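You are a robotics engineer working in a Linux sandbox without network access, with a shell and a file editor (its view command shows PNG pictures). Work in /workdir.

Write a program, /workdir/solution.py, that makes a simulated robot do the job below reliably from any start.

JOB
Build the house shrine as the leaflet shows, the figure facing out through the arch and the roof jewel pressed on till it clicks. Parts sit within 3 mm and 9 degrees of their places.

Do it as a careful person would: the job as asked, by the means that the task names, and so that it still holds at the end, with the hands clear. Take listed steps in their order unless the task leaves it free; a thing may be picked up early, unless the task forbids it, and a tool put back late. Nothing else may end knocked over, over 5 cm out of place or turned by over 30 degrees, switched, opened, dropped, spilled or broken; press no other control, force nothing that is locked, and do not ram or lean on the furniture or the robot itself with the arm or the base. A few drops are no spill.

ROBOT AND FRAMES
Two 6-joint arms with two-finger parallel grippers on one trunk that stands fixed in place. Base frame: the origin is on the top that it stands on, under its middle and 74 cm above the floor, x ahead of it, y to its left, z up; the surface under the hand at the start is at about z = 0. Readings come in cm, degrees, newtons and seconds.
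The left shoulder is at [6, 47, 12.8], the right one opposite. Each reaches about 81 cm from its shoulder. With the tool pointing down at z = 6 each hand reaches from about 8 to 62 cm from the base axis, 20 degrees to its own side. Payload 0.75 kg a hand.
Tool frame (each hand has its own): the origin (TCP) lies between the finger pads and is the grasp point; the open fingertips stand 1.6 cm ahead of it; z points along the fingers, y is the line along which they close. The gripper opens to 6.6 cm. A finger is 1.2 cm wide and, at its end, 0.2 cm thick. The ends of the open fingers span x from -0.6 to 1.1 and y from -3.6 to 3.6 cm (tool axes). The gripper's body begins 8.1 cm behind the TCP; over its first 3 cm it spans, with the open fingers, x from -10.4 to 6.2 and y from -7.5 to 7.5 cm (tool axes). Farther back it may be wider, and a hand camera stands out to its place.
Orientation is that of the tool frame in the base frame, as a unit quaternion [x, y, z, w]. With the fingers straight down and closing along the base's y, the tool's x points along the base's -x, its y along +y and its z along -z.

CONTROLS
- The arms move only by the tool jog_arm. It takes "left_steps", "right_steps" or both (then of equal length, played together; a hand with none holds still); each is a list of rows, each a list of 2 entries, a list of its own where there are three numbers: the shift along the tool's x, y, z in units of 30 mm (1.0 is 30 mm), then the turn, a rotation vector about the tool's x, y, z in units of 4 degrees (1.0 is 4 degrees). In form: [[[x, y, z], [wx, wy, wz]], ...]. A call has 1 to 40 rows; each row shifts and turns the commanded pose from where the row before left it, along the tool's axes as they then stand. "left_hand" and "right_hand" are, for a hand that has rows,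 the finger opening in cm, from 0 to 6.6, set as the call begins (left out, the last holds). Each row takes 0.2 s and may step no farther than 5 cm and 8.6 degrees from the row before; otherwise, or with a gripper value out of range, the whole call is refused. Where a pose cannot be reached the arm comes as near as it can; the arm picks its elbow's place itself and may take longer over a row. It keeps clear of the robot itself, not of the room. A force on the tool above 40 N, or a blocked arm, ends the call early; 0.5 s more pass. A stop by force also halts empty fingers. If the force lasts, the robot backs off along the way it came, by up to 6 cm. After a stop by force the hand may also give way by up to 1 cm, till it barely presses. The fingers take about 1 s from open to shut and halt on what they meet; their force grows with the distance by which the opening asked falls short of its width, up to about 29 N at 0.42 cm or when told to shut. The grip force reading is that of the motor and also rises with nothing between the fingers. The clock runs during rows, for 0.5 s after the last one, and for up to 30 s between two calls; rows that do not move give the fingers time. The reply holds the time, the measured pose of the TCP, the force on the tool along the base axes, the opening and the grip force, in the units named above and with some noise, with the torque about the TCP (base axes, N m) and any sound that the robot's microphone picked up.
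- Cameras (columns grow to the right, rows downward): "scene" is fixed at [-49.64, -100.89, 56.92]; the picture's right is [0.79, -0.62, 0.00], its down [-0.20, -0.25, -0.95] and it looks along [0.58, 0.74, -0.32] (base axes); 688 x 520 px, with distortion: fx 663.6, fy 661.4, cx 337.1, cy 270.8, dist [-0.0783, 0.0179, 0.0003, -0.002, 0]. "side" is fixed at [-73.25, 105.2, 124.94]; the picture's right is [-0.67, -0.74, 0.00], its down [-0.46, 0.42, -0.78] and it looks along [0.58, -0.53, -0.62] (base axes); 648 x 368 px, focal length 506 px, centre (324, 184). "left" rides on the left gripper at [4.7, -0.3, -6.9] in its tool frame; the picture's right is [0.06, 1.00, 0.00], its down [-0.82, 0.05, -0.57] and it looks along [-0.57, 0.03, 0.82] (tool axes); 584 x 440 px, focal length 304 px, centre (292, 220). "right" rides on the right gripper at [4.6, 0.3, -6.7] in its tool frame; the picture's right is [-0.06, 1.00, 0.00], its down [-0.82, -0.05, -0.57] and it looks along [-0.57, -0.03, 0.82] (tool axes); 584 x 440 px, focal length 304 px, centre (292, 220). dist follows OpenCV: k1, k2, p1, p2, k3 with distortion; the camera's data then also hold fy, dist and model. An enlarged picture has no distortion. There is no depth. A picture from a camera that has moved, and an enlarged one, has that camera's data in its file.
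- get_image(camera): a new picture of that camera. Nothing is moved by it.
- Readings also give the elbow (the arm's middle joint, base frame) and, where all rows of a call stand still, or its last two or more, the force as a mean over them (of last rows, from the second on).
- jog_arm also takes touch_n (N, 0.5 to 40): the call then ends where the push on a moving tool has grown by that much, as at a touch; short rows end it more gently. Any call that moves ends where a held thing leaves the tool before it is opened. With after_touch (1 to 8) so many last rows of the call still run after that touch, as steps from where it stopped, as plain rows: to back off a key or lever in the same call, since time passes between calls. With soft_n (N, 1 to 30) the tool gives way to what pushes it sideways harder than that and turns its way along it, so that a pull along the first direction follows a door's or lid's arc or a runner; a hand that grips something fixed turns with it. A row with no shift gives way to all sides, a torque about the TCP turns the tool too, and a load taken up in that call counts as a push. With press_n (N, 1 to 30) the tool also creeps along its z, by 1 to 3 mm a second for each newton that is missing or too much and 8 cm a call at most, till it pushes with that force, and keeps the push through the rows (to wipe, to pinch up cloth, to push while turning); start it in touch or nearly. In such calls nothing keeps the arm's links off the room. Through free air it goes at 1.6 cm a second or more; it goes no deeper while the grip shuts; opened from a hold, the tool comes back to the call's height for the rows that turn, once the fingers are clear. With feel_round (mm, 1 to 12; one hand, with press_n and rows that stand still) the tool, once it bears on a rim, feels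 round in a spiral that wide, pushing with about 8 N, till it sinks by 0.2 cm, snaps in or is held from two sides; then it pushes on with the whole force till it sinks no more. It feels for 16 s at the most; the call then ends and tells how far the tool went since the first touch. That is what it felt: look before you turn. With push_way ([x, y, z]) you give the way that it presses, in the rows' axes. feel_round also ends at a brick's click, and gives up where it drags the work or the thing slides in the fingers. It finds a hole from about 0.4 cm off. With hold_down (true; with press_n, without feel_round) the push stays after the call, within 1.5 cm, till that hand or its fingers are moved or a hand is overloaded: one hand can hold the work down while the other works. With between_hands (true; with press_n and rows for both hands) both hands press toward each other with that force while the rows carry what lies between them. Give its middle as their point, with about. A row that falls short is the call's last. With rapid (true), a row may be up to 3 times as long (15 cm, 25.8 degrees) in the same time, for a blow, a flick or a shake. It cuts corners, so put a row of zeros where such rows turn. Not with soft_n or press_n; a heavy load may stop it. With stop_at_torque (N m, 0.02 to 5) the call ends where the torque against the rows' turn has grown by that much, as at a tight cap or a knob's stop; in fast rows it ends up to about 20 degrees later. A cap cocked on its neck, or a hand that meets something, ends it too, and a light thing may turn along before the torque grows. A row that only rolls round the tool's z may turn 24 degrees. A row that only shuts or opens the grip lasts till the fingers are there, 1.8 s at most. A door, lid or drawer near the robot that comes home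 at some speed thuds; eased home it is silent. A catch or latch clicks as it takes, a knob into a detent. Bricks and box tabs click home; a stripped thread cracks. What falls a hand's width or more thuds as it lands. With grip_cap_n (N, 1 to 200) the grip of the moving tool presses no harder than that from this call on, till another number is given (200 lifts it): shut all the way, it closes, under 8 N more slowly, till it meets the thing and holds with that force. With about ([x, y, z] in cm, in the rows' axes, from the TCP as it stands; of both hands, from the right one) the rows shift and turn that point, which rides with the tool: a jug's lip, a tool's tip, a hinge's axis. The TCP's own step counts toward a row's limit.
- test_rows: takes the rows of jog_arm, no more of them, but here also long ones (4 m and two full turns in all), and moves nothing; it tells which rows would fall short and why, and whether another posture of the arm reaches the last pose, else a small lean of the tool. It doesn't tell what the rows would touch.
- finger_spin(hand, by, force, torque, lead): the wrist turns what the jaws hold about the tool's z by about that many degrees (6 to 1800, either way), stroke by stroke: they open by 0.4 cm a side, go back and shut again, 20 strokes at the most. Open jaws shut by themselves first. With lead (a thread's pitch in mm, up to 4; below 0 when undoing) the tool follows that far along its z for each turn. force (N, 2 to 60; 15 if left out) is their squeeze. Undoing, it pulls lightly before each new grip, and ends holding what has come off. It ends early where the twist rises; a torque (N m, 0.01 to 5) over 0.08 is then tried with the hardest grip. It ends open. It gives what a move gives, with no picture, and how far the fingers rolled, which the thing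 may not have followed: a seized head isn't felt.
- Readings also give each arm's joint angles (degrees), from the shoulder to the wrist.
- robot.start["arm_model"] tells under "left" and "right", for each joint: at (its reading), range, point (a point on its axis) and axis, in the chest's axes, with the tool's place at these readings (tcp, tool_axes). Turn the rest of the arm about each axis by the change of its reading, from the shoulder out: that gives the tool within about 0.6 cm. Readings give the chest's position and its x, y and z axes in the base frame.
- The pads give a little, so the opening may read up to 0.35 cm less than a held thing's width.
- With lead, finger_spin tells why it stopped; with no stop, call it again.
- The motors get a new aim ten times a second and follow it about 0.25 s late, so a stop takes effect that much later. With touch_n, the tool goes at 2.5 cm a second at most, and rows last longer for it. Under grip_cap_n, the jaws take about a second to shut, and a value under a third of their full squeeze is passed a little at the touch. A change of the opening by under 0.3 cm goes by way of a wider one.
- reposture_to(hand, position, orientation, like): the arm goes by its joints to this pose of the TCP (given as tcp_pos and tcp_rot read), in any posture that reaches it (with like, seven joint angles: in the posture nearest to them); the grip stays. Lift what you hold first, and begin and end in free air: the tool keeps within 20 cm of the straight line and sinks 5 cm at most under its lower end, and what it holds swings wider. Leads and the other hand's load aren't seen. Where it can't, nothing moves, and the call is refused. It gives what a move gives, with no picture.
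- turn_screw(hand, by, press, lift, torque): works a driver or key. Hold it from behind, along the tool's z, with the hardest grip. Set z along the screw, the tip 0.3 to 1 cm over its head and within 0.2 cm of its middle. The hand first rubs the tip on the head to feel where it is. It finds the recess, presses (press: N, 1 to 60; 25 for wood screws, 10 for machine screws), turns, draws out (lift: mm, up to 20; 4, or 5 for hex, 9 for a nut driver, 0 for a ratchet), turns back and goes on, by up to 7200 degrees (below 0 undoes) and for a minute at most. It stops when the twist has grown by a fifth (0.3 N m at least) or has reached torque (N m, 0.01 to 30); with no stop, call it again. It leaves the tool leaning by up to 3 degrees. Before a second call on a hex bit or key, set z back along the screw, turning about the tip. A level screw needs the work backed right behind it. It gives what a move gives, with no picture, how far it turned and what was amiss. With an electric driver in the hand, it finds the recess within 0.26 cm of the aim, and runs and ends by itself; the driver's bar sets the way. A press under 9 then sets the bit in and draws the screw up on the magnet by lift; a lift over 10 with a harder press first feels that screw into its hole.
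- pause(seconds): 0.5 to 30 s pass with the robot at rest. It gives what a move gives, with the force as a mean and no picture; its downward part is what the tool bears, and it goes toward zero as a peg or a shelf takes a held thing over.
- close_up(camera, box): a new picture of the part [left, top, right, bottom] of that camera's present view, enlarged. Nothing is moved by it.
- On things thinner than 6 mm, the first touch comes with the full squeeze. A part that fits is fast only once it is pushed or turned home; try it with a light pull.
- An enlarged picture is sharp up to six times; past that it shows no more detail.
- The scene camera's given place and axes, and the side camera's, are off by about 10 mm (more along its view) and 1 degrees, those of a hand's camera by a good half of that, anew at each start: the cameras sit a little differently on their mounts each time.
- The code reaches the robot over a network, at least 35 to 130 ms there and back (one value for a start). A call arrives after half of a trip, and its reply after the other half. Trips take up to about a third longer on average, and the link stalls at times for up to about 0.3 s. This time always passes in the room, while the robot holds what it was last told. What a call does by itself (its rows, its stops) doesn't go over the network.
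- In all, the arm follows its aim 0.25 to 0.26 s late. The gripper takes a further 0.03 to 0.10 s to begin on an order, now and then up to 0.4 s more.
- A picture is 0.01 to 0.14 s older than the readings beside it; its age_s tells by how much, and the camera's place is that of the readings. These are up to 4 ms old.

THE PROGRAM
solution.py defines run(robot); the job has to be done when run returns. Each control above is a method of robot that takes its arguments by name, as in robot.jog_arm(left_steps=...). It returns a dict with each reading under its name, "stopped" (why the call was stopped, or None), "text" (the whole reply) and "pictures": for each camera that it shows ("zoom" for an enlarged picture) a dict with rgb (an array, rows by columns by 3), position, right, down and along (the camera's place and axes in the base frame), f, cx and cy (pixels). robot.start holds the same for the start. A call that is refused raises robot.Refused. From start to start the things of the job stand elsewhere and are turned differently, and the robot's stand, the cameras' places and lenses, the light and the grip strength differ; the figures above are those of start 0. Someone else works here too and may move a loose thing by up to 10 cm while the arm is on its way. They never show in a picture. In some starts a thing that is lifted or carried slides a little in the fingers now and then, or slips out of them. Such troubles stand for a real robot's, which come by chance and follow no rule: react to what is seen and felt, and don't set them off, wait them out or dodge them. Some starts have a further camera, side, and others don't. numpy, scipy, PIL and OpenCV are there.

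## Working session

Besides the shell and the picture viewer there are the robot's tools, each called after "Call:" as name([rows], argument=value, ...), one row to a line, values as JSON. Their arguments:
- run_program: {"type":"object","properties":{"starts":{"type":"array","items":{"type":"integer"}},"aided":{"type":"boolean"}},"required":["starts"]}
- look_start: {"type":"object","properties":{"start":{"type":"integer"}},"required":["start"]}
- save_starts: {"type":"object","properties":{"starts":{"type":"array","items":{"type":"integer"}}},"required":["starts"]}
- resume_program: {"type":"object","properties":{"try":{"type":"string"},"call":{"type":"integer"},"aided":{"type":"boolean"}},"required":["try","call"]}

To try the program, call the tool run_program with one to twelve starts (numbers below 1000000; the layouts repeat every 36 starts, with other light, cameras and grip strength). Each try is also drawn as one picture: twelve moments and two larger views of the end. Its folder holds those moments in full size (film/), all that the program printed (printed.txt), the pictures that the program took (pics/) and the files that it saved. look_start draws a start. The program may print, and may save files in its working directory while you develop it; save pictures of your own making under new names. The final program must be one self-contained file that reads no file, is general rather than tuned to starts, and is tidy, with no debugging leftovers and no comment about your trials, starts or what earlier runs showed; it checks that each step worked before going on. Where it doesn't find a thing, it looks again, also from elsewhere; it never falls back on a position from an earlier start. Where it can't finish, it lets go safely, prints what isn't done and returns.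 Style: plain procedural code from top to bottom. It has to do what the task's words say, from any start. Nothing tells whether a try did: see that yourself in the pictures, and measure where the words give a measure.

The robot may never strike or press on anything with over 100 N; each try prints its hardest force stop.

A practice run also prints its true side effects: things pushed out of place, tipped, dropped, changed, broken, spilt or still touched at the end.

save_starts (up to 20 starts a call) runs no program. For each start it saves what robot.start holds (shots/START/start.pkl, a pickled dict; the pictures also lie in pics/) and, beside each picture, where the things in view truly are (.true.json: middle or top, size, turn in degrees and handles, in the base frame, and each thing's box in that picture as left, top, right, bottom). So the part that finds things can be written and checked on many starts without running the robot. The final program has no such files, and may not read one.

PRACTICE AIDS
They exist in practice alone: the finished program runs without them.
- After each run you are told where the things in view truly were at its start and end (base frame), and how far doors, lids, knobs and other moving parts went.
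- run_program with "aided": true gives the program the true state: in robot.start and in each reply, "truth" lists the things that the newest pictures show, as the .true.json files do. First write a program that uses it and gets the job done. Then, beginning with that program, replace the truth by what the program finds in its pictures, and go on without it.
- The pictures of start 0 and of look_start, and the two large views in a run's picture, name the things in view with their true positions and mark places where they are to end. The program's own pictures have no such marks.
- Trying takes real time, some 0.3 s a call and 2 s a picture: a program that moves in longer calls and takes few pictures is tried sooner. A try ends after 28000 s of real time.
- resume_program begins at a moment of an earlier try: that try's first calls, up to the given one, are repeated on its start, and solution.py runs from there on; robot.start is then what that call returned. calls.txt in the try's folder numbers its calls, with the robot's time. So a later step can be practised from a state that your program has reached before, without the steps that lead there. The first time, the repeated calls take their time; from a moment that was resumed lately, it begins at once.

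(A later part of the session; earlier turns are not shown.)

```bash
cd /workdir; cat src/a_geom.py src/b_kin.py src/d_models.py src/e_arm.py
```

```text
import re
from collections import namedtuple
from itertools import product

import cv2
import numpy as np
from scipy.linalg import block_diag
from scipy.sparse.csgraph import dijkstra
from scipy.spatial import ConvexHull
from scipy.spatial.distance import cdist
from scipy.spatial.transform import Rotation


# ---------------------------------------------------------------- poses (4x4, cm)

def pose(p=(0, 0, 0), R=None):
    T = np.eye(4)
    T[:3, 3] = p
    if R is not None:
        T[:3, :3] = R
    return T


def rot(axis, degrees):
    return Rotation.from_euler(axis, degrees, degrees=True).as_matrix()


def from_vec(v):
    return cv2.Rodrigues(np.asarray(v, float))[0]


def to_vec(R):
    return Rotation.from_matrix(R).as_rotvec()


def flat(x, y, z=0.0, yaw=0.0):
    return pose((x, y, z), rot('z', yaw))


def inv(T):
    return pose(-T[:3, :3].T @ T[:3, 3], T[:3, :3].T)


def apply(T, points):
    return np.asarray(points, float) @ T[:3, :3].T + T[:3, 3]


def nudge(T, step):
    """The pose shifted by step[:3] and turned about its origin by step[3:] (outer axes)."""
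    return pose(T[:3, 3] + step[:3], from_vec(step[3:]) @ T[:3, :3])


def moved(T, shift):
    return pose(shift) @ T


def raised(T, height):
    return moved(T, (0, 0, height))


def between(A, B):
    """The step that nudges A onto B."""
    return np.r_[B[:3, 3] - A[:3, 3], to_vec(B[:3, :3] @ A[:3, :3].T)]


def yaw_of(T):
    return np.degrees(np.arctan2(T[1, 0] - T[0, 1], T[0, 0] + T[1, 1]))


def level(T):
    return flat(T[0, 3], T[1, 3], 0, yaw_of(T))


def lean_of(T):
    return np.degrees(np.arccos(np.clip(T[2, 2], -1, 1)))


def wrap(degrees, period=360.0):
    return (degrees + period / 2) % period - period / 2


def unit(v):
    v = np.asarray(v, float)
    return v / (np.linalg.norm(v, axis=-1, keepdims=True) + 1e-12)


def norm(v):
    return float(np.linalg.norm(v))


# ---------------------------------------------------------------- convex solids

def solid(points, stuff, creases=True):
    """A convex piece of one material: its planes, and its edges with the faces beside them."""
    points = np.asarray(points, float)
    hull = ConvexHull(points)
    planes, face = np.unique(np.round(hull.equations, 5) + 0.0, axis=0, return_inverse=True)
    face = face.ravel()
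    edges = []
    for i, triangle in enumerate(hull.simplices):
        for k, j in enumerate(hull.neighbors[i]):
            if i < j and planes[face[i], :3] @ planes[face[j], :3] < 0.9999:
                edges.append((triangle[(k + 1) % 3], triangle[(k + 2) % 3], face[i], face[j]))
    edges = np.array(edges)
    bend = np.sum(planes[edges[:, 2], :3] * planes[edges[:, 3], :3], axis=1)
    return dict(points=points, planes=planes, edges=edges, stuff=stuff, sharp=(bend < 0.6) & creases, round=False)


def stack(levels, stuff, x=0.0, y=0.0, creases=True):
    """A rectangular piece from its (half width, half depth, height) levels."""
    return solid([(x + i * a, y + j * b, z) for a, b, z in levels for i in (-1, 1) for j in (-1, 1)], stuff, creases)


def box(a, b, z0, z1, stuff, x=0.0, y=0.0, creases=True):
    return stack([(a, b, z0), (a, b, z1)], stuff, x, y, creases)


def turned(profile, stuff, x=0.0, y=0.0, squash=1.0, creases=False):
    """A round piece from its (radius, height) profile."""
    angles = np.arange(24) * np.pi / 12
    points = [(x + r * np.cos(a), y + squash * r * np.sin(a), z) for r, z in profile for a in angles]
    return dict(solid(points, stuff, creases), round=(x, y, squash) == (0, 0, 1))


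def sheet(outline, half, stuff, creases=True):
    """A plate in the x-z plane from the right half of its outline."""
    return solid([(i * x, j * half, z) for x, z in outline for i in (-1, 1) for j in (-1, 1)], stuff, creases)


def joined(parts):
    """One model from several, each with its pose."""
    return [dict(piece, points=apply(T, piece['points']), planes=piece['planes'] @ inv(T), round=False) for model, T in parts for piece in model]


# ---------------------------------------------------------------- arm kinematics (degrees)

SIDE = dict(left=1.0, right=-1.0)
SHOULDER = {h: np.array([6.0, 47.0 * s, 12.8]) for h, s in SIDE.items()}
UPPER, CRANK, FORE, HAND = 30.0, 5.955, 30.0, 19.98
JOINTS = [0, 1, 3, 4, 5, 6]
LOWEST = np.array([-170, -95, 26, -170, 12, -171.0])
HIGHEST = np.array([170, 66, 165, 170, 122, 171.0])


def turn_y(a):
    c, s = np.cos(a), np.sin(a)
    return np.array([[c, 0, s], [0, 1, 0], [-s, 0, c]])


def turn_z(a):
    c, s = np.cos(a), np.sin(a)
    return np.array([[c, -s, 0], [s, c, 0], [0, 0, 1]])


def chain(h, q):
    """The tool's pose, and each joint's axis and a point on it."""
    a, sign = np.radians(q), -SIDE[h]
    R0 = turn_z(sign * a[0])
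    R1 = R0 @ turn_y(a[1])
    R2 = R1 @ turn_y(a[2])
    R3 = R2 @ turn_z(sign * a[3])
    R4 = R3 @ turn_y(a[4])
    elbow = SHOULDER[h] + R1 @ (CRANK, 0, UPPER)
    wrist = elbow + R2[:, 2] * FORE
    axes = np.array([sign * R0[:, 2], R0[:, 1], R0[:, 1], sign * R2[:, 2], R3[:, 1], sign * R4[:, 2]])
    points = np.array([SHOULDER[h], SHOULDER[h], elbow, wrist, wrist, wrist])
    return pose(wrist + R4[:, 2] * HAND, R4 @ turn_z(sign * a[5])), axes, points


def forward(h, q):
    return chain(h, q)[0]


def jacobian(h, q):
    """The tool's shift (cm) and turn (radians) for one degree of each joint."""
    T, axes, points = chain(h, q)
    return np.radians(np.vstack([np.cross(axes, T[:3, 3] - points).T, axes.T]))


def inverse(h, T):
    """Joint angles for a tool pose, or for an array of them; the elbow comes out straight where a pose is too far."""
    x, y, z = np.moveaxis(T[..., :3, 3] - HAND * T[..., :3, 2] - SHOULDER[h], -1, 0)
    upper, crank, sign = np.hypot(UPPER, CRANK), np.arctan2(CRANK, UPPER), -SIDE[h]
    bend = np.arccos(np.clip((x * x + y * y + z * z - upper ** 2 - FORE ** 2) / (2 * upper * FORE), -1, 1))
    lift = np.arctan2(np.hypot(x, y), z) - np.arctan2(FORE * np.sin(bend), upper + FORE * np.cos(bend))
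    waist, (a, b, c) = np.arctan2(y, x), np.moveaxis(T[..., :3, :3], (-2, -1), (0, 1))
    a, b = np.cos(waist) * a + np.sin(waist) * b, np.cos(waist) * b - np.sin(waist) * a
    a, c = np.cos(lift + bend) * a - np.sin(lift + bend) * c, np.sin(lift + bend) * a + np.cos(lift + bend) * c
    return np.degrees(np.stack([sign * waist, lift - crank, bend + crank, sign * np.arctan2(b[2], a[2]),
                                np.arccos(np.clip(c[2], -1, 1)), sign * np.arctan2(c[1], -c[0])], -1))


def aim(yaw, tilt=0.0):
    """Fingers down, the camera facing yaw; tilt swings the fingertips that way."""
    return turn_z(np.radians(yaw)) @ turn_y(np.radians(180.0 - tilt))


# ---------------------------------------------------------------- shapes of the gripper and of the kit

def fingers(gap, whole=True):
    """The fingers in the tool frame; their tapered ends alone, or with the part next to the camera."""
    pieces = []
    for s in (-1, 1):
        ends = [(x, s * (gap / 2 + y), 1.6) for x in (-0.223, 0.77) for y in (0.0, 0.165)]
        ends += [(x, s * (gap / 2 + y), -3.0) for x in (-1.787, 1.721) for y in (0.412, 2.075)]
        pieces.append(solid(ends, 'black', False))
        if whole:
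            roots = [(x, s * (gap / 2 + y), z) for x0, x1, y0, y1, z in
                     ((-1.8, 1.7, 0.4, 2.1, -2.9), (-2.6, 2.45, 0.45, 2.5, -4.2), (-2.6, 2.45, 0.5, 2.9, -5.6))
                     for x in (x0, x1) for y in (y0, y1)]
            pieces.append(solid(roots, 'black', False))
    return pieces


def pit(a, b, z, x=0.0, y=0.0):
    return box(a, b, z - 0.004, z + 0.004, 'pit', x, y)


def peg(a, top, z0, z1, z2, x=0.0, y=0.0):
    return stack([(a, a, z0), (a, a, z1), (top, top, z2)], 'tan', x, y)


def limb(a, b, radius, stuff):
    """A rod with round ends."""
    ball = unit([(i, j, k) for i in (-1, 0, 1) for j in (-1, 0, 1) for k in (-1, 0, 1) if i or j or k]) * radius
    return solid(np.r_[ball + a, ball + b], stuff, False)


def eave(i, j):
    """An upturned corner of the roof."""
    points = [(8.2, 8.2, 0.6), (8.2, 8.2, 1.45), (5, 5, 0), (5, 5, 1.65), (8.13, 5, 0), (5, 8.13, 0), (8.13, 5, 0.75), (5, 8.13, 0.75)]
    return solid(np.array(points) * (i, j, 1), 'slate', False)


DECK, PEG = 2.4, 2.7
CORNERS = [(-1, 1), (1, 1), (-1, -1), (1, -1)]
LEAF = [(1.35, 1.27), (2.54, 3.9), (2.78, 6.1), (2.36, 7.9), (1.5, 9.3), (0.07, 11.2)]
PANEL = [(3.7, 0), (3.95, 0.25), (3.95, 11.55), (3.7, 11.8)]
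SHAPES = dict(
    base=[box(7.5, 9.8, 0, 1.15, 'black'), box(7.1, 9.4, 1.15, DECK, 'red'), pit(1.03, 0.28, DECK, 0, 5.7), peg(0.47, 0.33, DECK, 3.1, 3.3, 0, PEG)]
    + [pit(0.53, 0.53, DECK, 4.5 * i, 3 + 4.5 * j) for i, j in CORNERS]
    + [turned([(r, DECK - 0.004), (r, DECK + 0.004)], 'pit', x, -6.9) for r, x in ((1.25, -5), (1.35, 0), (1.25, 5))],
    halo=[solid([(i * a * share, j * b, z) for a, z in LEAF for share, b in ((1, 0.15), (0.55, 0.21)) for i, j in CORNERS], 'gold', False),
          box(1.28, 0.32, 1, 1.27, 'gold'), stack([(0.88, 0.13, 0), (0.98, 0.23, 0.1), (0.98, 0.23, 1)], 'gold')],
    lotus=[turned([(1.8, 0), (1.8, 0.3)], 'gold'), turned([(1.8, 0.3), (2.2, 0.84), (2.11, 1.7)], 'gold', creases=True), peg(0.39, 0.27, 1.7, 2.38, 2.6)],
    figure=[turned(profile, 'robe', squash=0.8) for profile in (
        [(1.6, 0), (1.4, 2)], [(1.4, 2), (1.55, 3.9), (1.43, 5.03), (0.82, 5.66)], [(0.85, 5.6), (0.89, 6.37), (0.68, 7.02), (0.2, 7.43)])]
    + [box(0.14, 0.1, 0.55, 3.3, 'gold', 0, -1.25, False), turned([(0.15, 5.7), (0.44, 6.0), (0.44, 6.57), (0.15, 6.92)], 'tan', 0, -0.53, 0.75)]
    + [limb(a, (1.35 * s, -0.82, 3.36), 0.37, 'robe') for s in (-1, 1) for a in ((1.2 * s, -0.32, 4.7), (0, -1.46, 3.88))],
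    post=[box(0.2875, 0.2875, 1, 13, 'red', 0.6125 * i, 0.6125 * j) for i, j in CORNERS]
    + [box(0.5, 0.5, 1, 13, 'red'), peg(0.35, 0.15, 13, 13.55, 14), peg(0.48, 0.36, 1, 0.25, 0)],
    plain=[sheet(PANEL, 0.25, 'brown')], lattice=[sheet(PANEL, 0.25, 'tan')],
    arch=[solid([(s * x, y, z) for x, z in PANEL + [(2.75, 0), (2.75, 11.8)] for y in (-0.25, 0.25)], 'gold') for s in (-1, 1)]
    + [box(2.75, 0.25, 0, 0.85, 'gold'), box(2.75, 0.25, 10.3, 11.8, 'gold')],
    bowl=[turned([(1.19, 0), (1.29, 0.1), (1.29, 0.8)], 'brown'), turned([(1.46, 2.796), (1.46, 2.804)], 'black'),
          turned([(1.29, 0.8), (1.9, 1.3), (2.0, 1.7), (2.0, 2.6), (1.91, 2.8)], 'brown')],
    candlestick=[turned([(1.11, 0), (1.19, 0.08), (1.19, 0.87), (0.59, 1.28)], 'brown'), turned([(0.59, 1.28), (0.59, 3.55)], 'brown'),
                 turned([(0.59, 2.97), (0.78, 3.29), (0.59, 3.55)], 'brown'), turned([(0.59, 3.55), (0.99, 4.09), (0.99, 4.34)], 'brown'),
                 turned([(0.49, 4.34), (0.49, 6.19), (0.1, 6.4)], 'red')],
    lid=[turned([(1.3, 0), (1.4, 0.1), (1.4, 0.62)], 'gold'), turned([(1.9, 0.62), (1.9, 0.89), (1.34, 1.38), (0.62, 1.7)], 'gold'),
         turned([(0.62, 1.7), (0.62, 2.63), (0.29, 2.91)], 'gold')],
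    ceiling=[stack([(5.6, 5.6, 0), (6.2, 6.2, 0.6), (6.2, 6.2, 1)], 'red'), peg(1.5, 1.3, 1, 2.15, 2.4)]
    + [pit(0.4, 0.4, z, 4.5 * i, 4.5 * j) for i, j in CORNERS for z in (0, 1)],
    roof=[stack([(a, b, 0), (a, b, 0.72), (min(a, 4.7), min(b, 4.7), 1.8)], 'slate', creases=False) for a, b in ((8.13, 5), (5, 8.13))]
    + [stack([(4.7, 4.7, 1.8), (1.68, 1.68, 3.8)], 'slate', creases=False), box(1.68, 1.68, 3.8, 5.12, 'gold'),
       turned([(0.26, 5.12), (0.26, 5.85), (0.16, 6.0)], 'gold')] + [eave(i, j) for i, j in CORNERS],
    jewel=[turned([(0.8, 0), (0.8, 0.3)], 'gold'), turned([(0.8, 0.3), (1.05, 0.8), (1.14, 1.4), (1.0, 2.0), (0.5, 2.6), (0.07, 3.3)], 'gold')],
    rack=[box(4.63, 10.76, 0, 1.8, 'tan')], holder=[box(9.85, 2.9, 0, 2, 'tan')], leaflet=[box(0.05, 21.07, 0, 30.1, 'paper')])

# Rough solids for keeping clear: half width, half depth, bottom, top, corner radius.
BLOCKS = dict(
    base=[(7.5, 9.8, 0, DECK, 0)], halo=[(2.75, 0.25, 1, 8.5, 0), (1.4, 0.2, 0, 11.2, 0)], lotus=[(2.2, 2.2, 0, 1.7, 2.2), (0.4, 0.4, 0, 2.6, 0)],
    figure=[(1.7, 1.5, 0, 5.6, 1.2), (0.9, 0.9, 0, 7.4, 0.9)], post=[(0.9, 0.9, 1, 13, 0), (0.4, 0.4, 0, 14, 0)],
    plain=[(3.95, 0.25, 0, 11.8, 0)], lattice=[(3.95, 0.25, 0, 11.8, 0)], arch=[(3.95, 0.25, 0, 11.8, 0)],
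    bowl=[(2, 2, 0, 2.8, 2)], candlestick=[(1.2, 1.2, 0, 1.2, 1.2), (1, 1, 0, 4.4, 1), (0.5, 0.5, 0, 6.4, 0.5)],
    lid=[(1.9, 1.9, 0, 1.4, 1.9), (0.65, 0.65, 0, 3, 0.65)], ceiling=[(6.2, 6.2, 0, 1, 0), (1.5, 1.5, 0, 2.4, 0)],
    roof=[(8.2, 8.2, 0, 1.5, 0), (4, 4, 0, 3, 0), (1.7, 1.7, 0, 5.1, 0), (0.3, 0.3, 0, 6, 0.3)], jewel=[(1.15, 1.15, 0, 3.3, 1.15)],
    rack=[(4.7, 10.8, 0, 1.8, 0)], holder=[(9.9, 2.9, 0, 2, 0)], leaflet=[(0.3, 21.2, 0, 30.2, 0)])

# How the parts come in the rack and in the holder, and which stand there and on the base at present.
SLOTS = dict(
    rack={'halo': flat(0, -8.92, 1), 'plain': flat(0, -4.38, 0.6), 'lattice 1': flat(0, 0.03, 0.6), 'arch': flat(0, 4.43, 0.6),
          'lattice 2': flat(0, 8.84, 0.6)},
    holder={'post %d' % (n + 1): flat(5 * n - 7.5, 0, 1) for n in range(4)})
STORED = dict(rack=dict(SLOTS['rack']), holder=dict(SLOTS['holder']), base={})


# ---------------------------------------------------------------- moving the arms and taking pictures

NOMINAL = {h: SHOULDER[h].copy() for h in SIDE}
BAND = np.array([0.15, 0.7, 0.3, 0.12, 0.2, 0.12])  # degrees by which friction makes each joint lag
WIDE = 6.6
DETAIL = 30.0  # pixels to a cm in enlarged pictures
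ARM = {h: dict(offset=np.zeros(6), skew=np.eye(4), held=None, white=None) for h in SIDE}
LINK = dict(robot=None, reply=None, clicked=False)


class Trouble(Exception):
    """A step did not go as planned."""


def other(h):
    return 'right' if h == 'left' else 'left'


def slack(h, q):
    """Degrees to the nearest end of the joint ranges that the program uses."""
    read = q - ARM[h]['offset']
    return np.minimum(read - LOWEST, HIGHEST - read).min(-1)


def read_pose(reply, h):
    return pose(reply[h + '_tcp_pos'], Rotation.from_quat(reply[h + '_tcp_rot']).as_matrix())


def listen(reply):
    """Note whether the jewel's catch was last heard to take, or to let go."""
    for sound in re.findall('click|snap|pop', ' '.join(re.findall('heard:.*', reply.get('text', '')))):
        LINK['clicked'] = sound != 'pop' and 'roof' in STORED['base']
    return reply


def take_in(reply):
    LINK['reply'] = listen(reply)
    for h, arm in ARM.items():
        arm['q'] = inverse(h, moved(read_pose(reply, h), SHOULDER[h] - NOMINAL[h])) + arm['offset']
        arm['gap'] = reply[h + '_finger_gap']
        arm['tool'] = forward(h, arm['q'])


def connect(robot):
    LINK['robot'] = robot
    take_in(robot.start)
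    for h, arm in ARM.items():
        picture = robot.start['pictures'][h]
        axes = Rotation.from_matrix(np.c_[picture['right'], picture['down'], picture['along']]).as_matrix()
        arm['mount'] = inv(arm['tool']) @ pose(picture['position'], axes)
        arm['lens'] = dict(f=picture['f'], c=np.array([picture['cx'], picture['cy']]), size=np.array(picture['rgb'].shape[1::-1]))
        arm['command'] = arm['q'].copy()


def as_rows(h, path):
    """The rows that lead through joint commands."""
    poses = [forward(h, q - ARM[h]['offset']) for q in path]
    steps = [inv(a) @ b for a, b in zip(poses, poses[1:])]
    return [[(s[:3, 3] / 3).tolist(), (np.degrees(to_vec(s[:3, :3])) / 4).tolist()] for s in steps]


def permitted(h, legs):
    """Whether the robot's own check finds the legs of a way clear of itself."""
    corners = np.array([ARM[h]['command']] + [leg[-1] for leg in legs])
    along = np.r_[0, np.cumsum(np.abs(np.diff(corners, axis=0)).max(1) + 0.01)]
    at = np.linspace(0, along[-1], 2 + min(int(along[-1] / 4), 39))
    rows = as_rows(h, np.array([np.interp(at, along, joint) for joint in corners.T]).T)
    try:
        return 'would meet' not in listen(LINK['robot'].test_rows(**{h + '_steps': rows}))['text']
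    except LINK['robot'].Refused:
        return True


def play(h, commands, rest=2, **options):
    """Play joint commands as rows, then rest for some rows. Tells whether the arm could take them all."""
    arm, path = ARM[h], [ARM[h]['command']]
    for q in commands:
        step = between(forward(h, path[-1]), forward(h, q))
        path += list(np.linspace(path[-1], q, 2 + int(max(norm(step[:3]) / 4.6, np.degrees(norm(step[3:])) / 7.9)))[1:])
    rows = as_rows(h, path) + [[[0.0] * 3] * 2] * rest
    for first in range(0, len(rows), 40):
        try:
            take_in(LINK['robot'].jog_arm(**{h + '_steps': rows[first:first + 40]}, **options))
        except LINK['robot'].Refused as refusal:
            raise Trouble('a move of the %s arm was refused: %s' % (h, refusal))
        stopped, short = LINK['reply']['stopped'], 'out of reach' in LINK['reply']['text']
        arm['command'] = arm['q'].copy() if stopped or short else path[min(first + 40, len(path) - 1)]
        if stopped:
            raise Trouble('the %s arm was stopped: %s' % (h, stopped))
        if short:
            return False
    return True


def led(h, path):
    """Commands for a path that run ahead of it by each joint's friction."""
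    arm = ARM[h]
    lead, commands = np.clip(arm['command'] - arm['q'], -BAND, BAND), []
    for a, b in zip([arm['q']] + list(path), path):
        lead = np.clip(lead + 4 * (b - a), -BAND, BAND)
        commands.append(b + lead)
    return commands


def paced(h, path, pace):
    """The rows of a path of joint angles, speeding up and slowing down gently; pace is the share of full speed."""
    path = np.array(path)
    fine = np.concatenate([np.linspace(a, b, 2 + int(np.abs(b - a).max() / 3))[:-1] for a, b in zip(path, path[1:])] + [path[-1:]])
    poses = [forward(h, q) for q in fine]
    steps = np.array([between(a, b) for a, b in zip(poses, poses[1:])])
    cost = np.max([np.linalg.norm(steps[:, :3], axis=1) / 4.0, np.degrees(np.linalg.norm(steps[:, 3:], axis=1)) / 7.2,
                   np.abs(np.diff(fine, axis=0)).max(1) / 9], axis=0) / pace
    along = np.r_[0, np.cumsum(cost)]
    count = int(np.ceil(along[-1])) + 2
    speed = np.minimum(np.minimum(np.arange(1, count + 1), np.arange(count, 0, -1)) / 3, 1)
    at = np.cumsum(speed) / speed.sum() * along[-1]
    return list(np.array([np.interp(at, along, joint) for joint in fine.T]).T)


def follow(h, legs, rest=2, pace=1.0):
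    """Run through legs of joint angles in free air, one after another; where the arm comes to rest corrects the account of its command.
    Tells whether it has got to the end."""
    arm, rows = ARM[h], []
    for leg in legs:
        rows += paced(h, [rows[-1] if rows else arm['q']] + list(leg), pace)
    arrived = play(h, led(h, rows) + rows[-1:] * 2, max(rest - 1, 0))
    arm['command'] = arm['command'] + 0.35 * (arm['q'] - arm['command'])
    return arrived


def straight(h, A, B):
    """Joint angles along the straight way from one tool pose to another."""
    step = between(A, B)
    count = 1 + int(max(norm(step[:3]), np.degrees(norm(step[3:])) / 3))
    return [inverse(h, nudge(A, step * (i + 1) / count)) for i in range(count)]


def set_gap(h, gap, rest=4):
    play(h, [], rest, **{h + '_hand': float(gap)})


def whiteness(image):
    """The colour of the grey table."""
    a = image[::3, ::3].reshape(-1, 3).astype(np.float32)
    grey = (np.ptp(a, axis=1) < 0.3 * a.mean(1)) & (a.mean(1) > 70) & (a.mean(1) < 200)
    return np.median(a[grey], axis=0) if grey.sum() > 500 else np.float32(COLOURS['table'])


def camera(h, q=None):
    arm = ARM[h]
    return dict(arm['lens'], T=(arm['tool'] if q is None else forward(h, q)) @ arm['mount'])


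def look(h, points=None):
    """A picture of the hand's camera, enlarged round the points if there are any."""
    arm, picture = ARM[h], None
    if points is not None:
        size, far = arm['lens']['size'], norm(np.mean(points, axis=0) - camera(h)['T'][:3, 3])
        uv = np.clip(project(camera(h), points), 0, size)
        half = size * max(np.max((np.ptp(uv, axis=0) + 16) / size), arm['lens']['f'] / (DETAIL * far), 0.2) / 2
        if half[0] < 0.46 * size[0]:
            middle = np.clip((uv.min(0) + uv.max(0)) / 2, half, size - half)
            box_ = [int(round(v)) for v in np.r_[middle - half, middle + half]]
            picture = listen(LINK['robot'].close_up(camera=h, box=box_))['pictures']['zoom']
    if picture is None:
        picture = listen(LINK['robot'].get_image(camera=h))['pictures'][h]
    image = picture['rgb']
    return dict(camera(h), f=picture['f'], c=np.array([picture['cx'], picture['cy']]), img=image, layers={}, arm=h,
                read=arm['q'] - arm['offset'], gap=arm['gap'], hand=[(fingers(arm['gap']), arm['tool'])], partner=ARM[other(h)]['q'].copy(),
                white=whiteness(image) if arm['white'] is None else arm['white'])
```

```bash
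cd /workdir; cat src/f_plan.py src/i_grip.py
```

```text
# ---------------------------------------------------------------- keeping clear of things

THINGS = {}
ROOM = dict(floor=15.0, wall=52.0)
DICE = np.random.default_rng(1)
FINGER_BALLS = [(x, y, z, r) for xs, y, z, r in (
    ((-0.1, 0.65), 0.13, 1.47, 0.13), ((-0.25, 0.27, 0.75), 0.33, 0.7, 0.26), ((-0.45, 0.75), 0.58, -0.3, 0.42), ((-0.7, 0.8), 0.85, -1.5, 0.6),
    ((-1, 1), 1.25, -3, 0.85), ((-1.5, 1.4), 1.5, -4.7, 1.15), ((-1.3, 1.3), 2.0, -6.8, 1.5)) for x in xs]
BODY_BALLS = [(0, y, -10, 2.3) for y in (-5.6, -2.8, 0, 2.8, 5.6)] + [
    (4.9, 0, -7.8, 1.8), (3.5, 0, -10.5, 2.5), (-4, 0, -12, 2.8), (-7.8, 0, -12.5, 3.4), (0, 0, -13.5, 3.8), (0, 0, -17, 3.4), (0, 0, -20.5, 3.6)]
FIXED_BALLS = np.array([(-max(z - 10, 0) * 0.4, 0, z, 5.5 if z < 13 else 3.5) for z in range(3, 70, 5)]
                       + [(*SHOULDER[h][:2], z, r) for h in SIDE for z, r in ((-4, 12), (5, 7.5))])
BULK = np.array([(0, 0, 0, 1.5)] + BODY_BALLS)


def kind_of(name):
    return name.split()[0]


def block_corners(kind):
    return np.array([(i * a, j * b, z) for a, b, z0, z1, _ in BLOCKS[kind] for i, j in CORNERS for z in (z0, z1)])


def frame_points(kind):
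    """Points along the edges of a kind's rough solids."""
    points = []
    for a, b, z0, z1, r in BLOCKS[kind]:
        grid = np.stack(np.meshgrid(*[np.linspace(-1, 1, 2 + int(n / 0.7)) for n in (a, b, (z1 - z0) / 2)]), -1).reshape(-1, 3)
        grid = grid[np.sum(np.abs(grid) == 1, axis=1) > 1]
        across = unit(grid[:, :2]) if r else grid[:, :2]
        points.append(np.c_[across * (a, b), z0 + (grid[:, 2] + 1) * (z1 - z0) / 2])
    return np.concatenate(points)


FRAMES = {kind: frame_points(kind) for kind in BLOCKS}


def hand_balls(gap, held=None):
    """Balls (x, y, z, radius) round the gripper and what it holds, in the tool frame."""
    balls = np.array([(x, s * (gap / 2 + y), z, r) for x, y, z, r in FINGER_BALLS for s in (-1, 1)] + BODY_BALLS)
    if held:
        points = apply(held[1], FRAMES[kind_of(held[0])])
        balls = np.r_[balls, np.c_[points, np.zeros(len(points))]]
    return balls


def arm_balls(h, q, hand):
    """The balls of the hand and of the links, in the base frame."""
    T, _, points = chain(h, q)
    share = np.linspace(0, 1, 7)[:, None]
    upper, fore = points[1] + share * (points[2] - points[1]), points[2] + share[1:-1] * (points[3] - points[2])
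    return np.c_[apply(T, hand[:, :3]), hand[:, 3]], np.r_[np.c_[upper, np.full(7, 4.8)], np.c_[fore, (4.2, 4, 3.4, 3.2, 3.2)]]


def obstacles(h, skip=(), things=None, partner=True):
    """What an arm has to avoid: rounded boxes, and balls."""
    frames, sizes = [pose((0, 0, 50))], [(0, 0, 0, 0)]
    for name, T in (THINGS if things is None else things).items():
        if name not in skip:
            for a, b, z0, z1, r in BLOCKS[kind_of(name)]:
                frames.append(inv(T @ pose((0, 0, (z0 + z1) / 2))))
                sizes.append((a, b, (z1 - z0) / 2, r))
    balls = [FIXED_BALLS]
    if partner:
        mate = ARM[other(h)]
        balls += arm_balls(other(h), mate['q'], hand_balls(mate['gap'], mate['held']))
    return dict(frames=np.array(frames), sizes=np.array(sizes), balls=np.concatenate(balls))


def box_distance(points, space):
    """The distance of each point from the nearest rounded box."""
    local = np.abs(points @ space['frames'][:, :3, :3].transpose(0, 2, 1) + space['frames'][:, None, :3, 3])
    sizes = space['sizes'][:, None]
    side = local[..., :2] - sizes[..., :2] + sizes[..., 3:]
    side = np.linalg.norm(np.maximum(side, 0), axis=2) + np.minimum(side.max(2), 0) - sizes[..., 3]
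    up = local[..., 2] - sizes[..., 2]
    return (np.hypot(np.maximum(side, 0), np.maximum(up, 0)) + np.minimum(np.maximum(side, up), 0)).min(0)


def ball_distance(a, b):
    return (cdist(a[:, :3], b[:, :3]) - a[:, 3:] - b[:, 3]).min()


def body_room(tools):
    """How far the gripper at tool poses stays from the trunk, and from the zones round the arms' feet that the robot keeps out of."""
    x, y, z = np.moveaxis(tools[..., :3, :3] @ BULK[:, :3].T + tools[..., :3, 3:], -2, 0)
    trunk = np.hypot(0.93 * (x + 0.4 * np.maximum(z - 10, 0)), y) - np.interp(z, (10, 18), (5.5, 3.5))
    foot = np.sqrt((x - 6) ** 2 + (np.abs(y) - 47) ** 2 + z ** 2) - 13.7
    return (trunk - BULK[:, 3]).min(-1), (foot - BULK[:, 3]).min(-1)


def clearance(h, q, hand, space):
    """The room left round an arm, and the room to the arms' feet and to what may stand on the table unseen (cm)."""
    front, links = arm_balls(h, q, hand)
    balls = np.r_[front, links[7:]]
    height = balls[:, 2] - balls[:, 3]
    room = min(np.min(box_distance(balls[:, :3], space) - balls[:, 3]), ball_distance(balls, space['balls']),
               ball_distance(front, links[:9]), np.min(ROOM['wall'] - balls[:, 0] - balls[:, 3]), height[balls[:, 3] > 1].min())
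    unseen = np.maximum(ROOM['floor'], np.minimum(np.abs(balls[:, 1]) - 48, 15))
    return np.array([room, min(np.min(height - unseen), body_room(forward(h, q))[1] + 1)])


def home(h):
    return inverse(h, pose((22, 33 * SIDE[h], 28), aim(-35 * SIDE[h])))


def route(h, goal, margin):
    """Legs of joint angles that take an arm to the goal with room to spare, or None."""
    arm, space = ARM[h], obstacles(h)
    space['balls'][len(FIXED_BALLS):, 3] += max(2 * margin - 4, 0)
    hand, nodes = hand_balls(arm['gap'], arm['held']), [arm['q'], goal]
    ends = [clearance(h, q, hand, space) - 0.2 for q in nodes]

    def roomy(q):
        need = np.min([room + np.abs(q - end).max() * np.array([0.08, 0.2]) for room, end in zip(ends, nodes)], axis=0)
        return np.all(clearance(h, q, hand, space) > np.minimum(need, margin))

    def free(i, j):
        count = 2 + int(np.sum(np.abs(nodes[i] - nodes[j]) * (1, 1, 0.8, 0.5, 0.5, 0.2)) / 2.2)
        return all(roomy(q) for q in DICE.permutation(np.linspace(nodes[i], nodes[j], count + 1)[1:-1]))

    known = {}
    for extra in (0, 40, 120, 240, 400):
        for n in range(extra):
            if n % 5 == 4:
                q = home(h) + DICE.normal(0, 15, 6)
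            elif n % 3:
                share = np.clip(DICE.uniform(-0.3, 1.3), 0, 1)
                q = nodes[0] + share * (goal - nodes[0]) + DICE.normal((0, -8, -3, 0, 0, 0), (12, 12, 14, 15, 18, 15)) * (0.7 + extra / 200)
            else:
                q = inverse(h, moved(forward(h, nodes[n % 2]), DICE.normal((0, 0, 1), 0.55) * DICE.uniform(2, 14)))
            q = np.clip(q, LOWEST + arm['offset'], HIGHEST + arm['offset'])
            if roomy(q):
                nodes.append(q)
        scaled = np.array(nodes) * (1, 1, 0.8, 0.6, 0.6, 0.5)
        cost = cdist(scaled, scaled) + 12
        for (i, j), fine in known.items():
            cost[i, j] = cost[j, i] = cost[i, j] if fine else 0
        for _ in range(150):
            total, before = dijkstra(cost, indices=0, return_predecessors=True)
            if np.isinf(total[1]):
                break
            way = [1]
            while way[0]:
                way.insert(0, before[way[0]])
            for i, j in zip(way, way[1:]):
                if (i, j) not in known:
                    known[i, j] = known[j, i] = free(i, j)
                if not known[i, j]:
                    cost[i, j] = cost[j, i] = 0
                    break
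            else:
                return [[nodes[i]] for i in way[1:]]
    return None


def go(h, goal, rest=2, margins=(2.0, 3.5, 1.2)):
    """Take an arm round all obstacles to the goal. Tells whether it has got there."""
    for margin in margins:
        legs = route(h, goal, margin)
        if legs and permitted(h, legs) and follow(h, legs, rest, 0.8 if ARM[h]['held'] else 1.0):
            return True
    return False


def park(h):
    if np.abs(home(h) - ARM[h]['q']).max() > 5:
        go(h, home(h), 0)


def hidden_share(eye, points, space, more_balls):
    """How many of the points a box or a ball hides from the eye."""
    frames, sizes = space['frames'], space['sizes']
    half = sizes[:, None, :3] - sizes[:, None, 3:] * (0.15, 0.15, 0)
    start = points @ frames[:, :3, :3].transpose(0, 2, 1) + frames[:, None, :3, 3]
    way = (eye - points) @ frames[:, :3, :3].transpose(0, 2, 1) + 1e-9
    near, far = (-np.sign(way) * half - start) / way, (np.sign(way) * half - start) / way
    hidden = ((near.max(2) < far.min(2)) & (near.max(2) > 0.01) & (near.max(2) < 1)).any(0)
    balls, way = np.r_[space['balls'], more_balls], eye - points
    arms = balls[:, None, :3] - points
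    t = np.clip(np.sum(arms * way, axis=2) / np.sum(way * way, axis=1), 0, 1)
    return np.mean(hidden | (np.linalg.norm(arms - t[..., None] * way, axis=2) < balls[:, 3:]).any(0))


def vantages(h, points, far=(24, 38), rise=(25, 65), skip=(), unlike=(), spare=None):
    """Joint angles from which the hand's camera sees the points, the best first; unlike holds eyes to differ from."""
    arm, space, sight = ARM[h], obstacles(h), obstacles(h, skip)
    hand, centre, found = hand_balls(arm['gap'], arm['held']), np.mean(points, axis=0), []
    if spare is not None:
        space['balls'] = np.r_[space['balls'], spare]
    for _ in range(2500):
        back = turn_z(DICE.uniform(-np.pi, np.pi)) @ turn_y(-np.radians(DICE.uniform(*rise)))
        R = back @ turn_y(-np.pi / 2) @ turn_z(DICE.uniform(-np.pi, np.pi)) @ turn_z(np.pi / 2) @ turn_y(DICE.uniform(0, 0.4)) @ turn_z(-np.pi / 2)
        eye = centre + back[:, 0] * DICE.uniform(*far)
        T = pose(eye, R) @ inv(arm['mount'])
        q = inverse(h, T)
        if slack(h, q) < 2 or abs(q[3]) > 100 or q[0] > 110 or clearance(h, q, hand, space).min() < 2.5:
            continue
        uv = project(camera(h, q), points)
        outside = np.mean(np.any((uv < 10) | (uv > arm['lens']['size'] - 10), axis=1))
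        hidden = hidden_share(eye, points, sight, np.c_[apply(T, hand[:28, :3]), hand[:28, 3] * 1.3])
        if hidden + outside > 0.7:
            continue
        alike = max([0] + [(unit(eye - centre) @ unit(e - centre)) ** 2 for e in unlike])
        found.append((5 * (hidden + outside) + 3 * alike + np.abs(q - arm['q']).max() / 100, len(found), q))
        if len(found) == 120:
            break
    return [q for cost, _, q in sorted(found)]


def face(h, points, **wishes):
    """Move a hand to where its camera sees the points, if it can."""
    return any(go(h, q, 3, [2.0]) for q in vantages(h, points, **wishes)[:5])


# ---------------------------------------------------------------- choosing grips and places

RECESS = 0.6
# Where each part belongs on the base, in the leaflet's order.
SEATS = {
    'halo': flat(0, 5.7, DECK - 1), 'lotus': flat(0, PEG, DECK), 'figure': flat(0, PEG, DECK + 1.7),
    **{'post %d' % (n + 1): flat(4.5 * i, 3 + 4.5 * j, DECK - 1) for n, (i, j) in enumerate(CORNERS)},
    'plain': flat(0, 7.5, DECK), 'lattice 1': flat(-4.5, 3, DECK, 90), 'lattice 2': flat(4.5, 3, DECK, 90), 'arch': flat(0, -1.5, DECK),
    'bowl': flat(0, -6.9, DECK - RECESS), 'candlestick 1': flat(-5, -6.9, DECK - RECESS), 'candlestick 2': flat(5, -6.9, DECK - RECESS),
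    'lid': flat(0, -6.9, DECK - RECESS + 2.18), 'ceiling': flat(0, 3, DECK + 12), 'roof': flat(0, 3, DECK + 13), 'jewel': flat(0, 3, DECK + 18.12)}
ROUND, QUARTERS, HALVES = range(0, 360, 15), range(0, 360, 90), (0, 180)
TILTS = (0, 12, 24, 36, -18)
STEEP = dict(post=(50, 65, -50, -65), candlestick=(48, 60, -45), figure=(48, 60, -45), jewel=(45,))  # for parts that lie on their side
Grip = namedtuple('Grip', 'tip width opening yaws turns depth')
# Height of the fingertips on the part, its width there, the opening beforehand, the directions of the grip,
# the turns of the part that make no difference, and how deep the part goes into its seat.
GRIPS = dict(
    base=Grip(2.45, 0.94, 2.8, QUARTERS, [0], 0.0), halo=Grip(8.2, 0.5, 2.2, [0], HALVES, 1.0),
    lotus=Grip(0.5, 4.35, 6.2, range(0, 90, 15), QUARTERS, 0.9), figure=Grip(3.7, 2.9, 5.2, ROUND, [0], 0.9),
    post=Grip(11.0, 1.8, 3.6, [0], QUARTERS, 1.0), plain=Grip(10.0, 0.5, 1.9, [0], HALVES, 12.0),
    lattice=Grip(8.6, 0.5, 2.2, [0], HALVES, 12.0), arch=Grip(10.4, 0.5, 2.2, [0], HALVES, 12.0),
    bowl=Grip(1.5, 4.0, 6.0, [0], ROUND, RECESS), candlestick=Grip(4.7, 0.98, 3.0, [0], ROUND, RECESS),
    lid=Grip(1.75, 1.24, 3.2, [0], ROUND, 0.62), ceiling=Grip(1.15, 3.0, 5.0, [0], QUARTERS, 1.0),
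    roof=Grip(3.9, 3.36, 5.4, [0], QUARTERS, 1.4), jewel=Grip(0.85, 2.25, 4.2, [0], ROUND, 0.9),
    prod=Grip(11.8, 0.0, 0.1, [0], ROUND, 0.0))
PINCH = np.array([0.27, 0.0, 1.6])
LIFT = 4.5
SHIFT_COST = 2.5
TIGHTEST = -0.15


def holds(kind):
    """The tool's poses in the frame of a part: one row for each grip, one column for each equivalent turn."""
    grip, rows = GRIPS[kind], []
    for yaw, tilt in product(grip.yaws, TILTS + STEEP.get(kind, ())):
        R = aim(yaw, tilt)
        T = pose((0, PEG * (kind == 'base'), grip.tip + 0.5 * abs(R[2, 0]) + 0.4 * abs(R[2, 2])) - R @ (PINCH - (0, 0, 0.4)), R)
        rows.append([flat(0, 0, 0, turn) @ T for turn in grip.turns])
    return np.array(rows)


HOLDS = {kind: holds(kind) for kind in GRIPS}


def strain(h, tools, rise):
    """How awkward tool poses and the way up from them are for an arm; infinite where it cannot take them."""
    low, high, (trunk, foot) = inverse(h, tools), inverse(h, raised(tools, rise)), body_room(tools)
    cost = ((np.maximum(62 - high[..., 2], 0) / 24) ** 2 + (np.maximum(35 - low[..., 4], 0) / 15) ** 2 + (low[..., 3] / 90) ** 2
            + (np.maximum(np.abs(low[..., 5]) - 150, 0) / 20) ** 2 + np.maximum(np.abs(low - high).max(-1) / rise - 4, 0) / 3
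            + np.maximum(2 - trunk, 0) + 2 * np.maximum(1 - foot, 0))
    return np.where((np.minimum(slack(h, low), slack(h, high)) > 1) & (np.abs(low[..., 3]) < 110) & (trunk > 0), cost, np.inf)


def crowding(tools, rise, gap, space):
    """How little room the hand has at tool poses and on the way up from them; infinite where it has none."""
    balls, room = hand_balls(gap), np.inf
    for height in np.linspace(0, rise, 2 + int(rise / 3)):
        points = np.moveaxis(raised(tools, height)[..., :3, :] @ np.c_[balls[:, :3], np.ones(len(balls))].T, -1, -2)
        free = box_distance(points.reshape(-1, 3), space).reshape(points.shape[:-1])
        free = np.minimum(free, np.where(balls[:, 3] > 1, points[..., 2] - 0.5, 9)) - balls[:, 3]
        room = np.minimum(room, np.min(free - 0.6 * (balls[:, 3] > 1), axis=-1))
    return np.where(room > TIGHTEST, 0.5 / np.clip(room, 0.15, 2.0) + 20 * np.maximum(0.15 - room, 0), np.inf)


def seat_rise(name):
    return GRIPS[kind_of(name)].depth + 3.0


def room_costs(name, T, rise, things):
    """The cost of each grip and turn for how the tool leans and for the room that it has among the things."""
    kind = kind_of(name)
    near = {n: P for n, P in things.items() if n != name and (n == 'leaflet' or norm(P[:2, 3] - T[:2, 3]) < 32)}
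    tools, steep = T @ HOLDS[kind], HOLDS[kind][..., 2, 2] > -0.75
    lean = (np.arccos(np.clip(-tools[..., 2, 2], -1, 1)) / 1.22) ** 2 + (5 * tools[..., 2, 1]) ** 2 + np.where(tools[..., 2, 2] > -0.35, np.inf, 10 * steep)
    return crowding(tools, rise, GRIPS[kind].opening, obstacles('left', things=near, partner=False)) + lean


def costs(name, T, rise, things):
    """The cost of having a part in hand at a pose, for each arm, grip and turn."""
    return np.array([strain(h, T @ HOLDS[kind_of(name)], rise) for h in SIDE]) + room_costs(name, T, rise, things)


def fits_arm(h, name, tool, rise, things):
    """Whether the whole arm has room at a tool pose and above it."""
    hand, space = hand_balls(GRIPS[kind_of(name)].opening), obstacles(h, [name], things, partner=False)
    return all(clearance(h, inverse(h, raised(tool, z)), hand, space)[0] > TIGHTEST for z in (0, rise))


def choose_grip(name, target, rise, things, failed=()):
    """The cost, the arm and the hold that best suit both picking a part up and putting it at the target, unlike tool poses that failed."""
    hold, hands = HOLDS[kind_of(name)], list(SIDE)
    pick, place = costs(name, things[name], LIFT, things), costs(name, target, rise, things)
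    pick[[ARM[h]['held'] is not None for h in hands]] = np.inf
    for tool in failed:
        pick += 4 * (np.sum((things[name] @ hold * tool)[..., :3, :3], axis=(-2, -1)) > 1 + 2 * np.cos(np.radians(20)))
    for _ in range(60):
        total = pick + place.min(2, keepdims=True)
        arm, grip, first = np.unravel_index(total.argmin(), total.shape)
        last = place[arm, grip].argmin()
        if np.isinf(total.min()):
            break
        if not fits_arm(hands[arm], name, target @ hold[grip, last], rise, things):
            place[arm, grip, last] = np.inf
        elif not fits_arm(hands[arm], name, things[name] @ hold[grip, first], LIFT, things):
            pick[arm, grip, first] = np.inf
        else:
            return total.min(), hands[arm], hold[grip, first]
    return np.inf, None, None


def foreseen(site, name):
    """The things as they will stand when it is a part's turn."""
    earlier = list(SEATS)[:list(SEATS).index(name)]
    return {**THINGS, 'base': site, **{part: site @ SEATS[part] for part in earlier}}


def covered(poses, name):
    """Points spread over the ground that a thing covers at each of some poses."""
    a, b = BLOCKS[kind_of(name)][0][:2]
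    points = np.array(list(product(np.linspace(-a, a, 2 + int(a)), np.linspace(-b, b, 2 + int(b)), [0.5], [1])))
    return (poses[..., :3, :] @ points.T).swapaxes(-1, -2)


def gaps(points, names):
    """How far each of an array of points stays from the named things."""
    space = obstacles('left', things={n: THINGS[n] for n in names}, partner=False)
    return box_distance(points.reshape(-1, 3), space).reshape(points.shape[:-1])


def way(A, B):
    """Poses on the straight way from one to another."""
    step = between(A, B)
    return np.array([nudge(A, step * share) for share in np.linspace(0, 1, 2 + int(norm(step[:3]) / 2 + norm(step[3:]) * 6))])


def resting_place(name, site):
    """A free place on the table, off the base's way to its site, where a part can be put down and taken to its seat from, or None."""
    kind, here, seat, later = kind_of(name), THINGS[name], site @ SEATS[name], foreseen(site, name)
    spots = GROUND[::6, ::6][free_ground([name])[::6, ::6]]
    swept = covered(way(THINGS['base'], site), 'base').reshape(-1, 3)
    room = np.minimum(gaps(spots, set(THINGS) - {name}), cdist(spots, swept).min(1) - 1) - BLOCKS[kind][0][0]
    keep = (room > 2.5) & (spots[:, 0] > 12) & (np.abs(spots[:, 1]) < 40)
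    turns = range(0, 360 // len(GRIPS[kind].turns), 45)
    places = np.array([flat(x, y, 0, yaw) for x, y, _ in spots[keep] for yaw in turns])
    there = np.array([strain(h, places[:, None, None] @ HOLDS[kind], LIFT) for h in SIDE]).min(3)
    total = 8 / np.minimum(np.repeat(room[keep], len(turns)), 8) + np.linalg.norm(places[:, :2, 3] - here[:2, 3], axis=1) / 50
    for T, rise, things in ((here, LIFT, THINGS), (seat, seat_rise(name), later)):
        total = total + (there + costs(name, T, rise, things).min(2)[:, None]).min((0, 2))
    for T in places[np.argsort(total)[:30]]:
        if choose_grip(name, T, LIFT, THINGS)[1] and choose_grip(name, seat, seat_rise(name), {**later, name: T})[1]:
            return T
    return None


def site_cost(site, blockers):
    """The cost of building at a site, and all small parts that have to be put elsewhere first."""
    total, blockers = 0.0, list(blockers)
    for name, seat in SEATS.items():
        things = {n: T for n, T in foreseen(site, name).items() if n == name or n not in blockers or T is not THINGS[n]}
        cost = np.inf if name in blockers else choose_grip(name, site @ seat, seat_rise(name), things)[0]
        if name in SMALL and cost > 3.5:
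            aside = choose_grip(name, site @ seat, seat_rise(name), {**things, name: raised(site @ seat, 0.5)})[0]
            if name in blockers or aside + SHIFT_COST < cost:
                cost, blockers = aside + SHIFT_COST, blockers + [name] * (name not in blockers)
        total += min(cost, 40)
    return total, blockers


def building_site():
    """The place for the base from which the arms best reach all seats, and the small parts that are in the way there."""
    here, fixed = THINGS['base'], set(THINGS) - set(SMALL) - {'base'}
    sites = np.array([here] + [flat(x, y, 0, yaw_of(here) + turn) for x, y, turn in product(range(16, 42, 2), range(-13, 11, 2), range(-24, 25, 12))])
    points = covered(sites, 'base')
    room = np.minimum(gaps(points, fixed), np.linalg.norm(points, axis=2) - 7).min(1)
    sites, room = (a[(room > 1.2) | (np.arange(len(room)) == 0)] for a in (sites, room))
    effort = 6 / np.clip(room, 1, 6) + [norm(between(here, T) * (1, 1, 1, 12, 12, 12)) / 12 + 1.5 * (n > 0) for n, T in enumerate(sites)]
    total = effort.copy()
    for name, seat in SEATS.items():
        things = foreseen(np.eye(4), name)
        built = {n: T for n, T in things.items() if T is not THINGS[n]}
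        pick = costs(name, THINGS[name], LIFT, {n: T for n, T in things.items() if n not in built}).min(2)
        if name in SMALL:
            pick = np.minimum(pick, min(pick.min(), 9) + SHIFT_COST)
        place = np.array([strain(h, (sites @ seat)[:, None, None] @ HOLDS[kind_of(name)], seat_rise(name)) for h in SIDE])
        place = place + room_costs(name, seat, seat_rise(name), built)
        total += np.minimum((place.min(3) + pick[:, None]).min((0, 2)), 40)
    options, checked = [], []
    for n in np.argsort(total)[:200]:
        swept = covered(way(here, sites[n]), 'base')
        if n == 0 or gaps(swept, fixed).min() > min(1.0, room[0] - 0.3):
            blockers = [name for name in SMALL if n and gaps(swept, [name]).min() < 1.2]
            options.append((total[n] + SHIFT_COST * len(blockers), n, blockers))
    for _, n, blockers in sorted(options):
        if len(checked) > 5 and min(checked)[0] < 45 or len(checked) > 20:
            break
        if all(norm(between(sites[n], sites[m]) * (1, 1, 1, 12, 12, 12)) > 3 for _, m, _ in checked):
            if n == 0 or choose_grip('base', sites[n], LIFT, {k: T for k, T in THINGS.items() if k not in blockers})[1]:
                cost, blockers = site_cost(sites[n], blockers)
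                checked.append((cost + effort[n], n, blockers))
    _, n, blockers = min(checked, default=(0, 0, []))
    return sites[n], blockers
```

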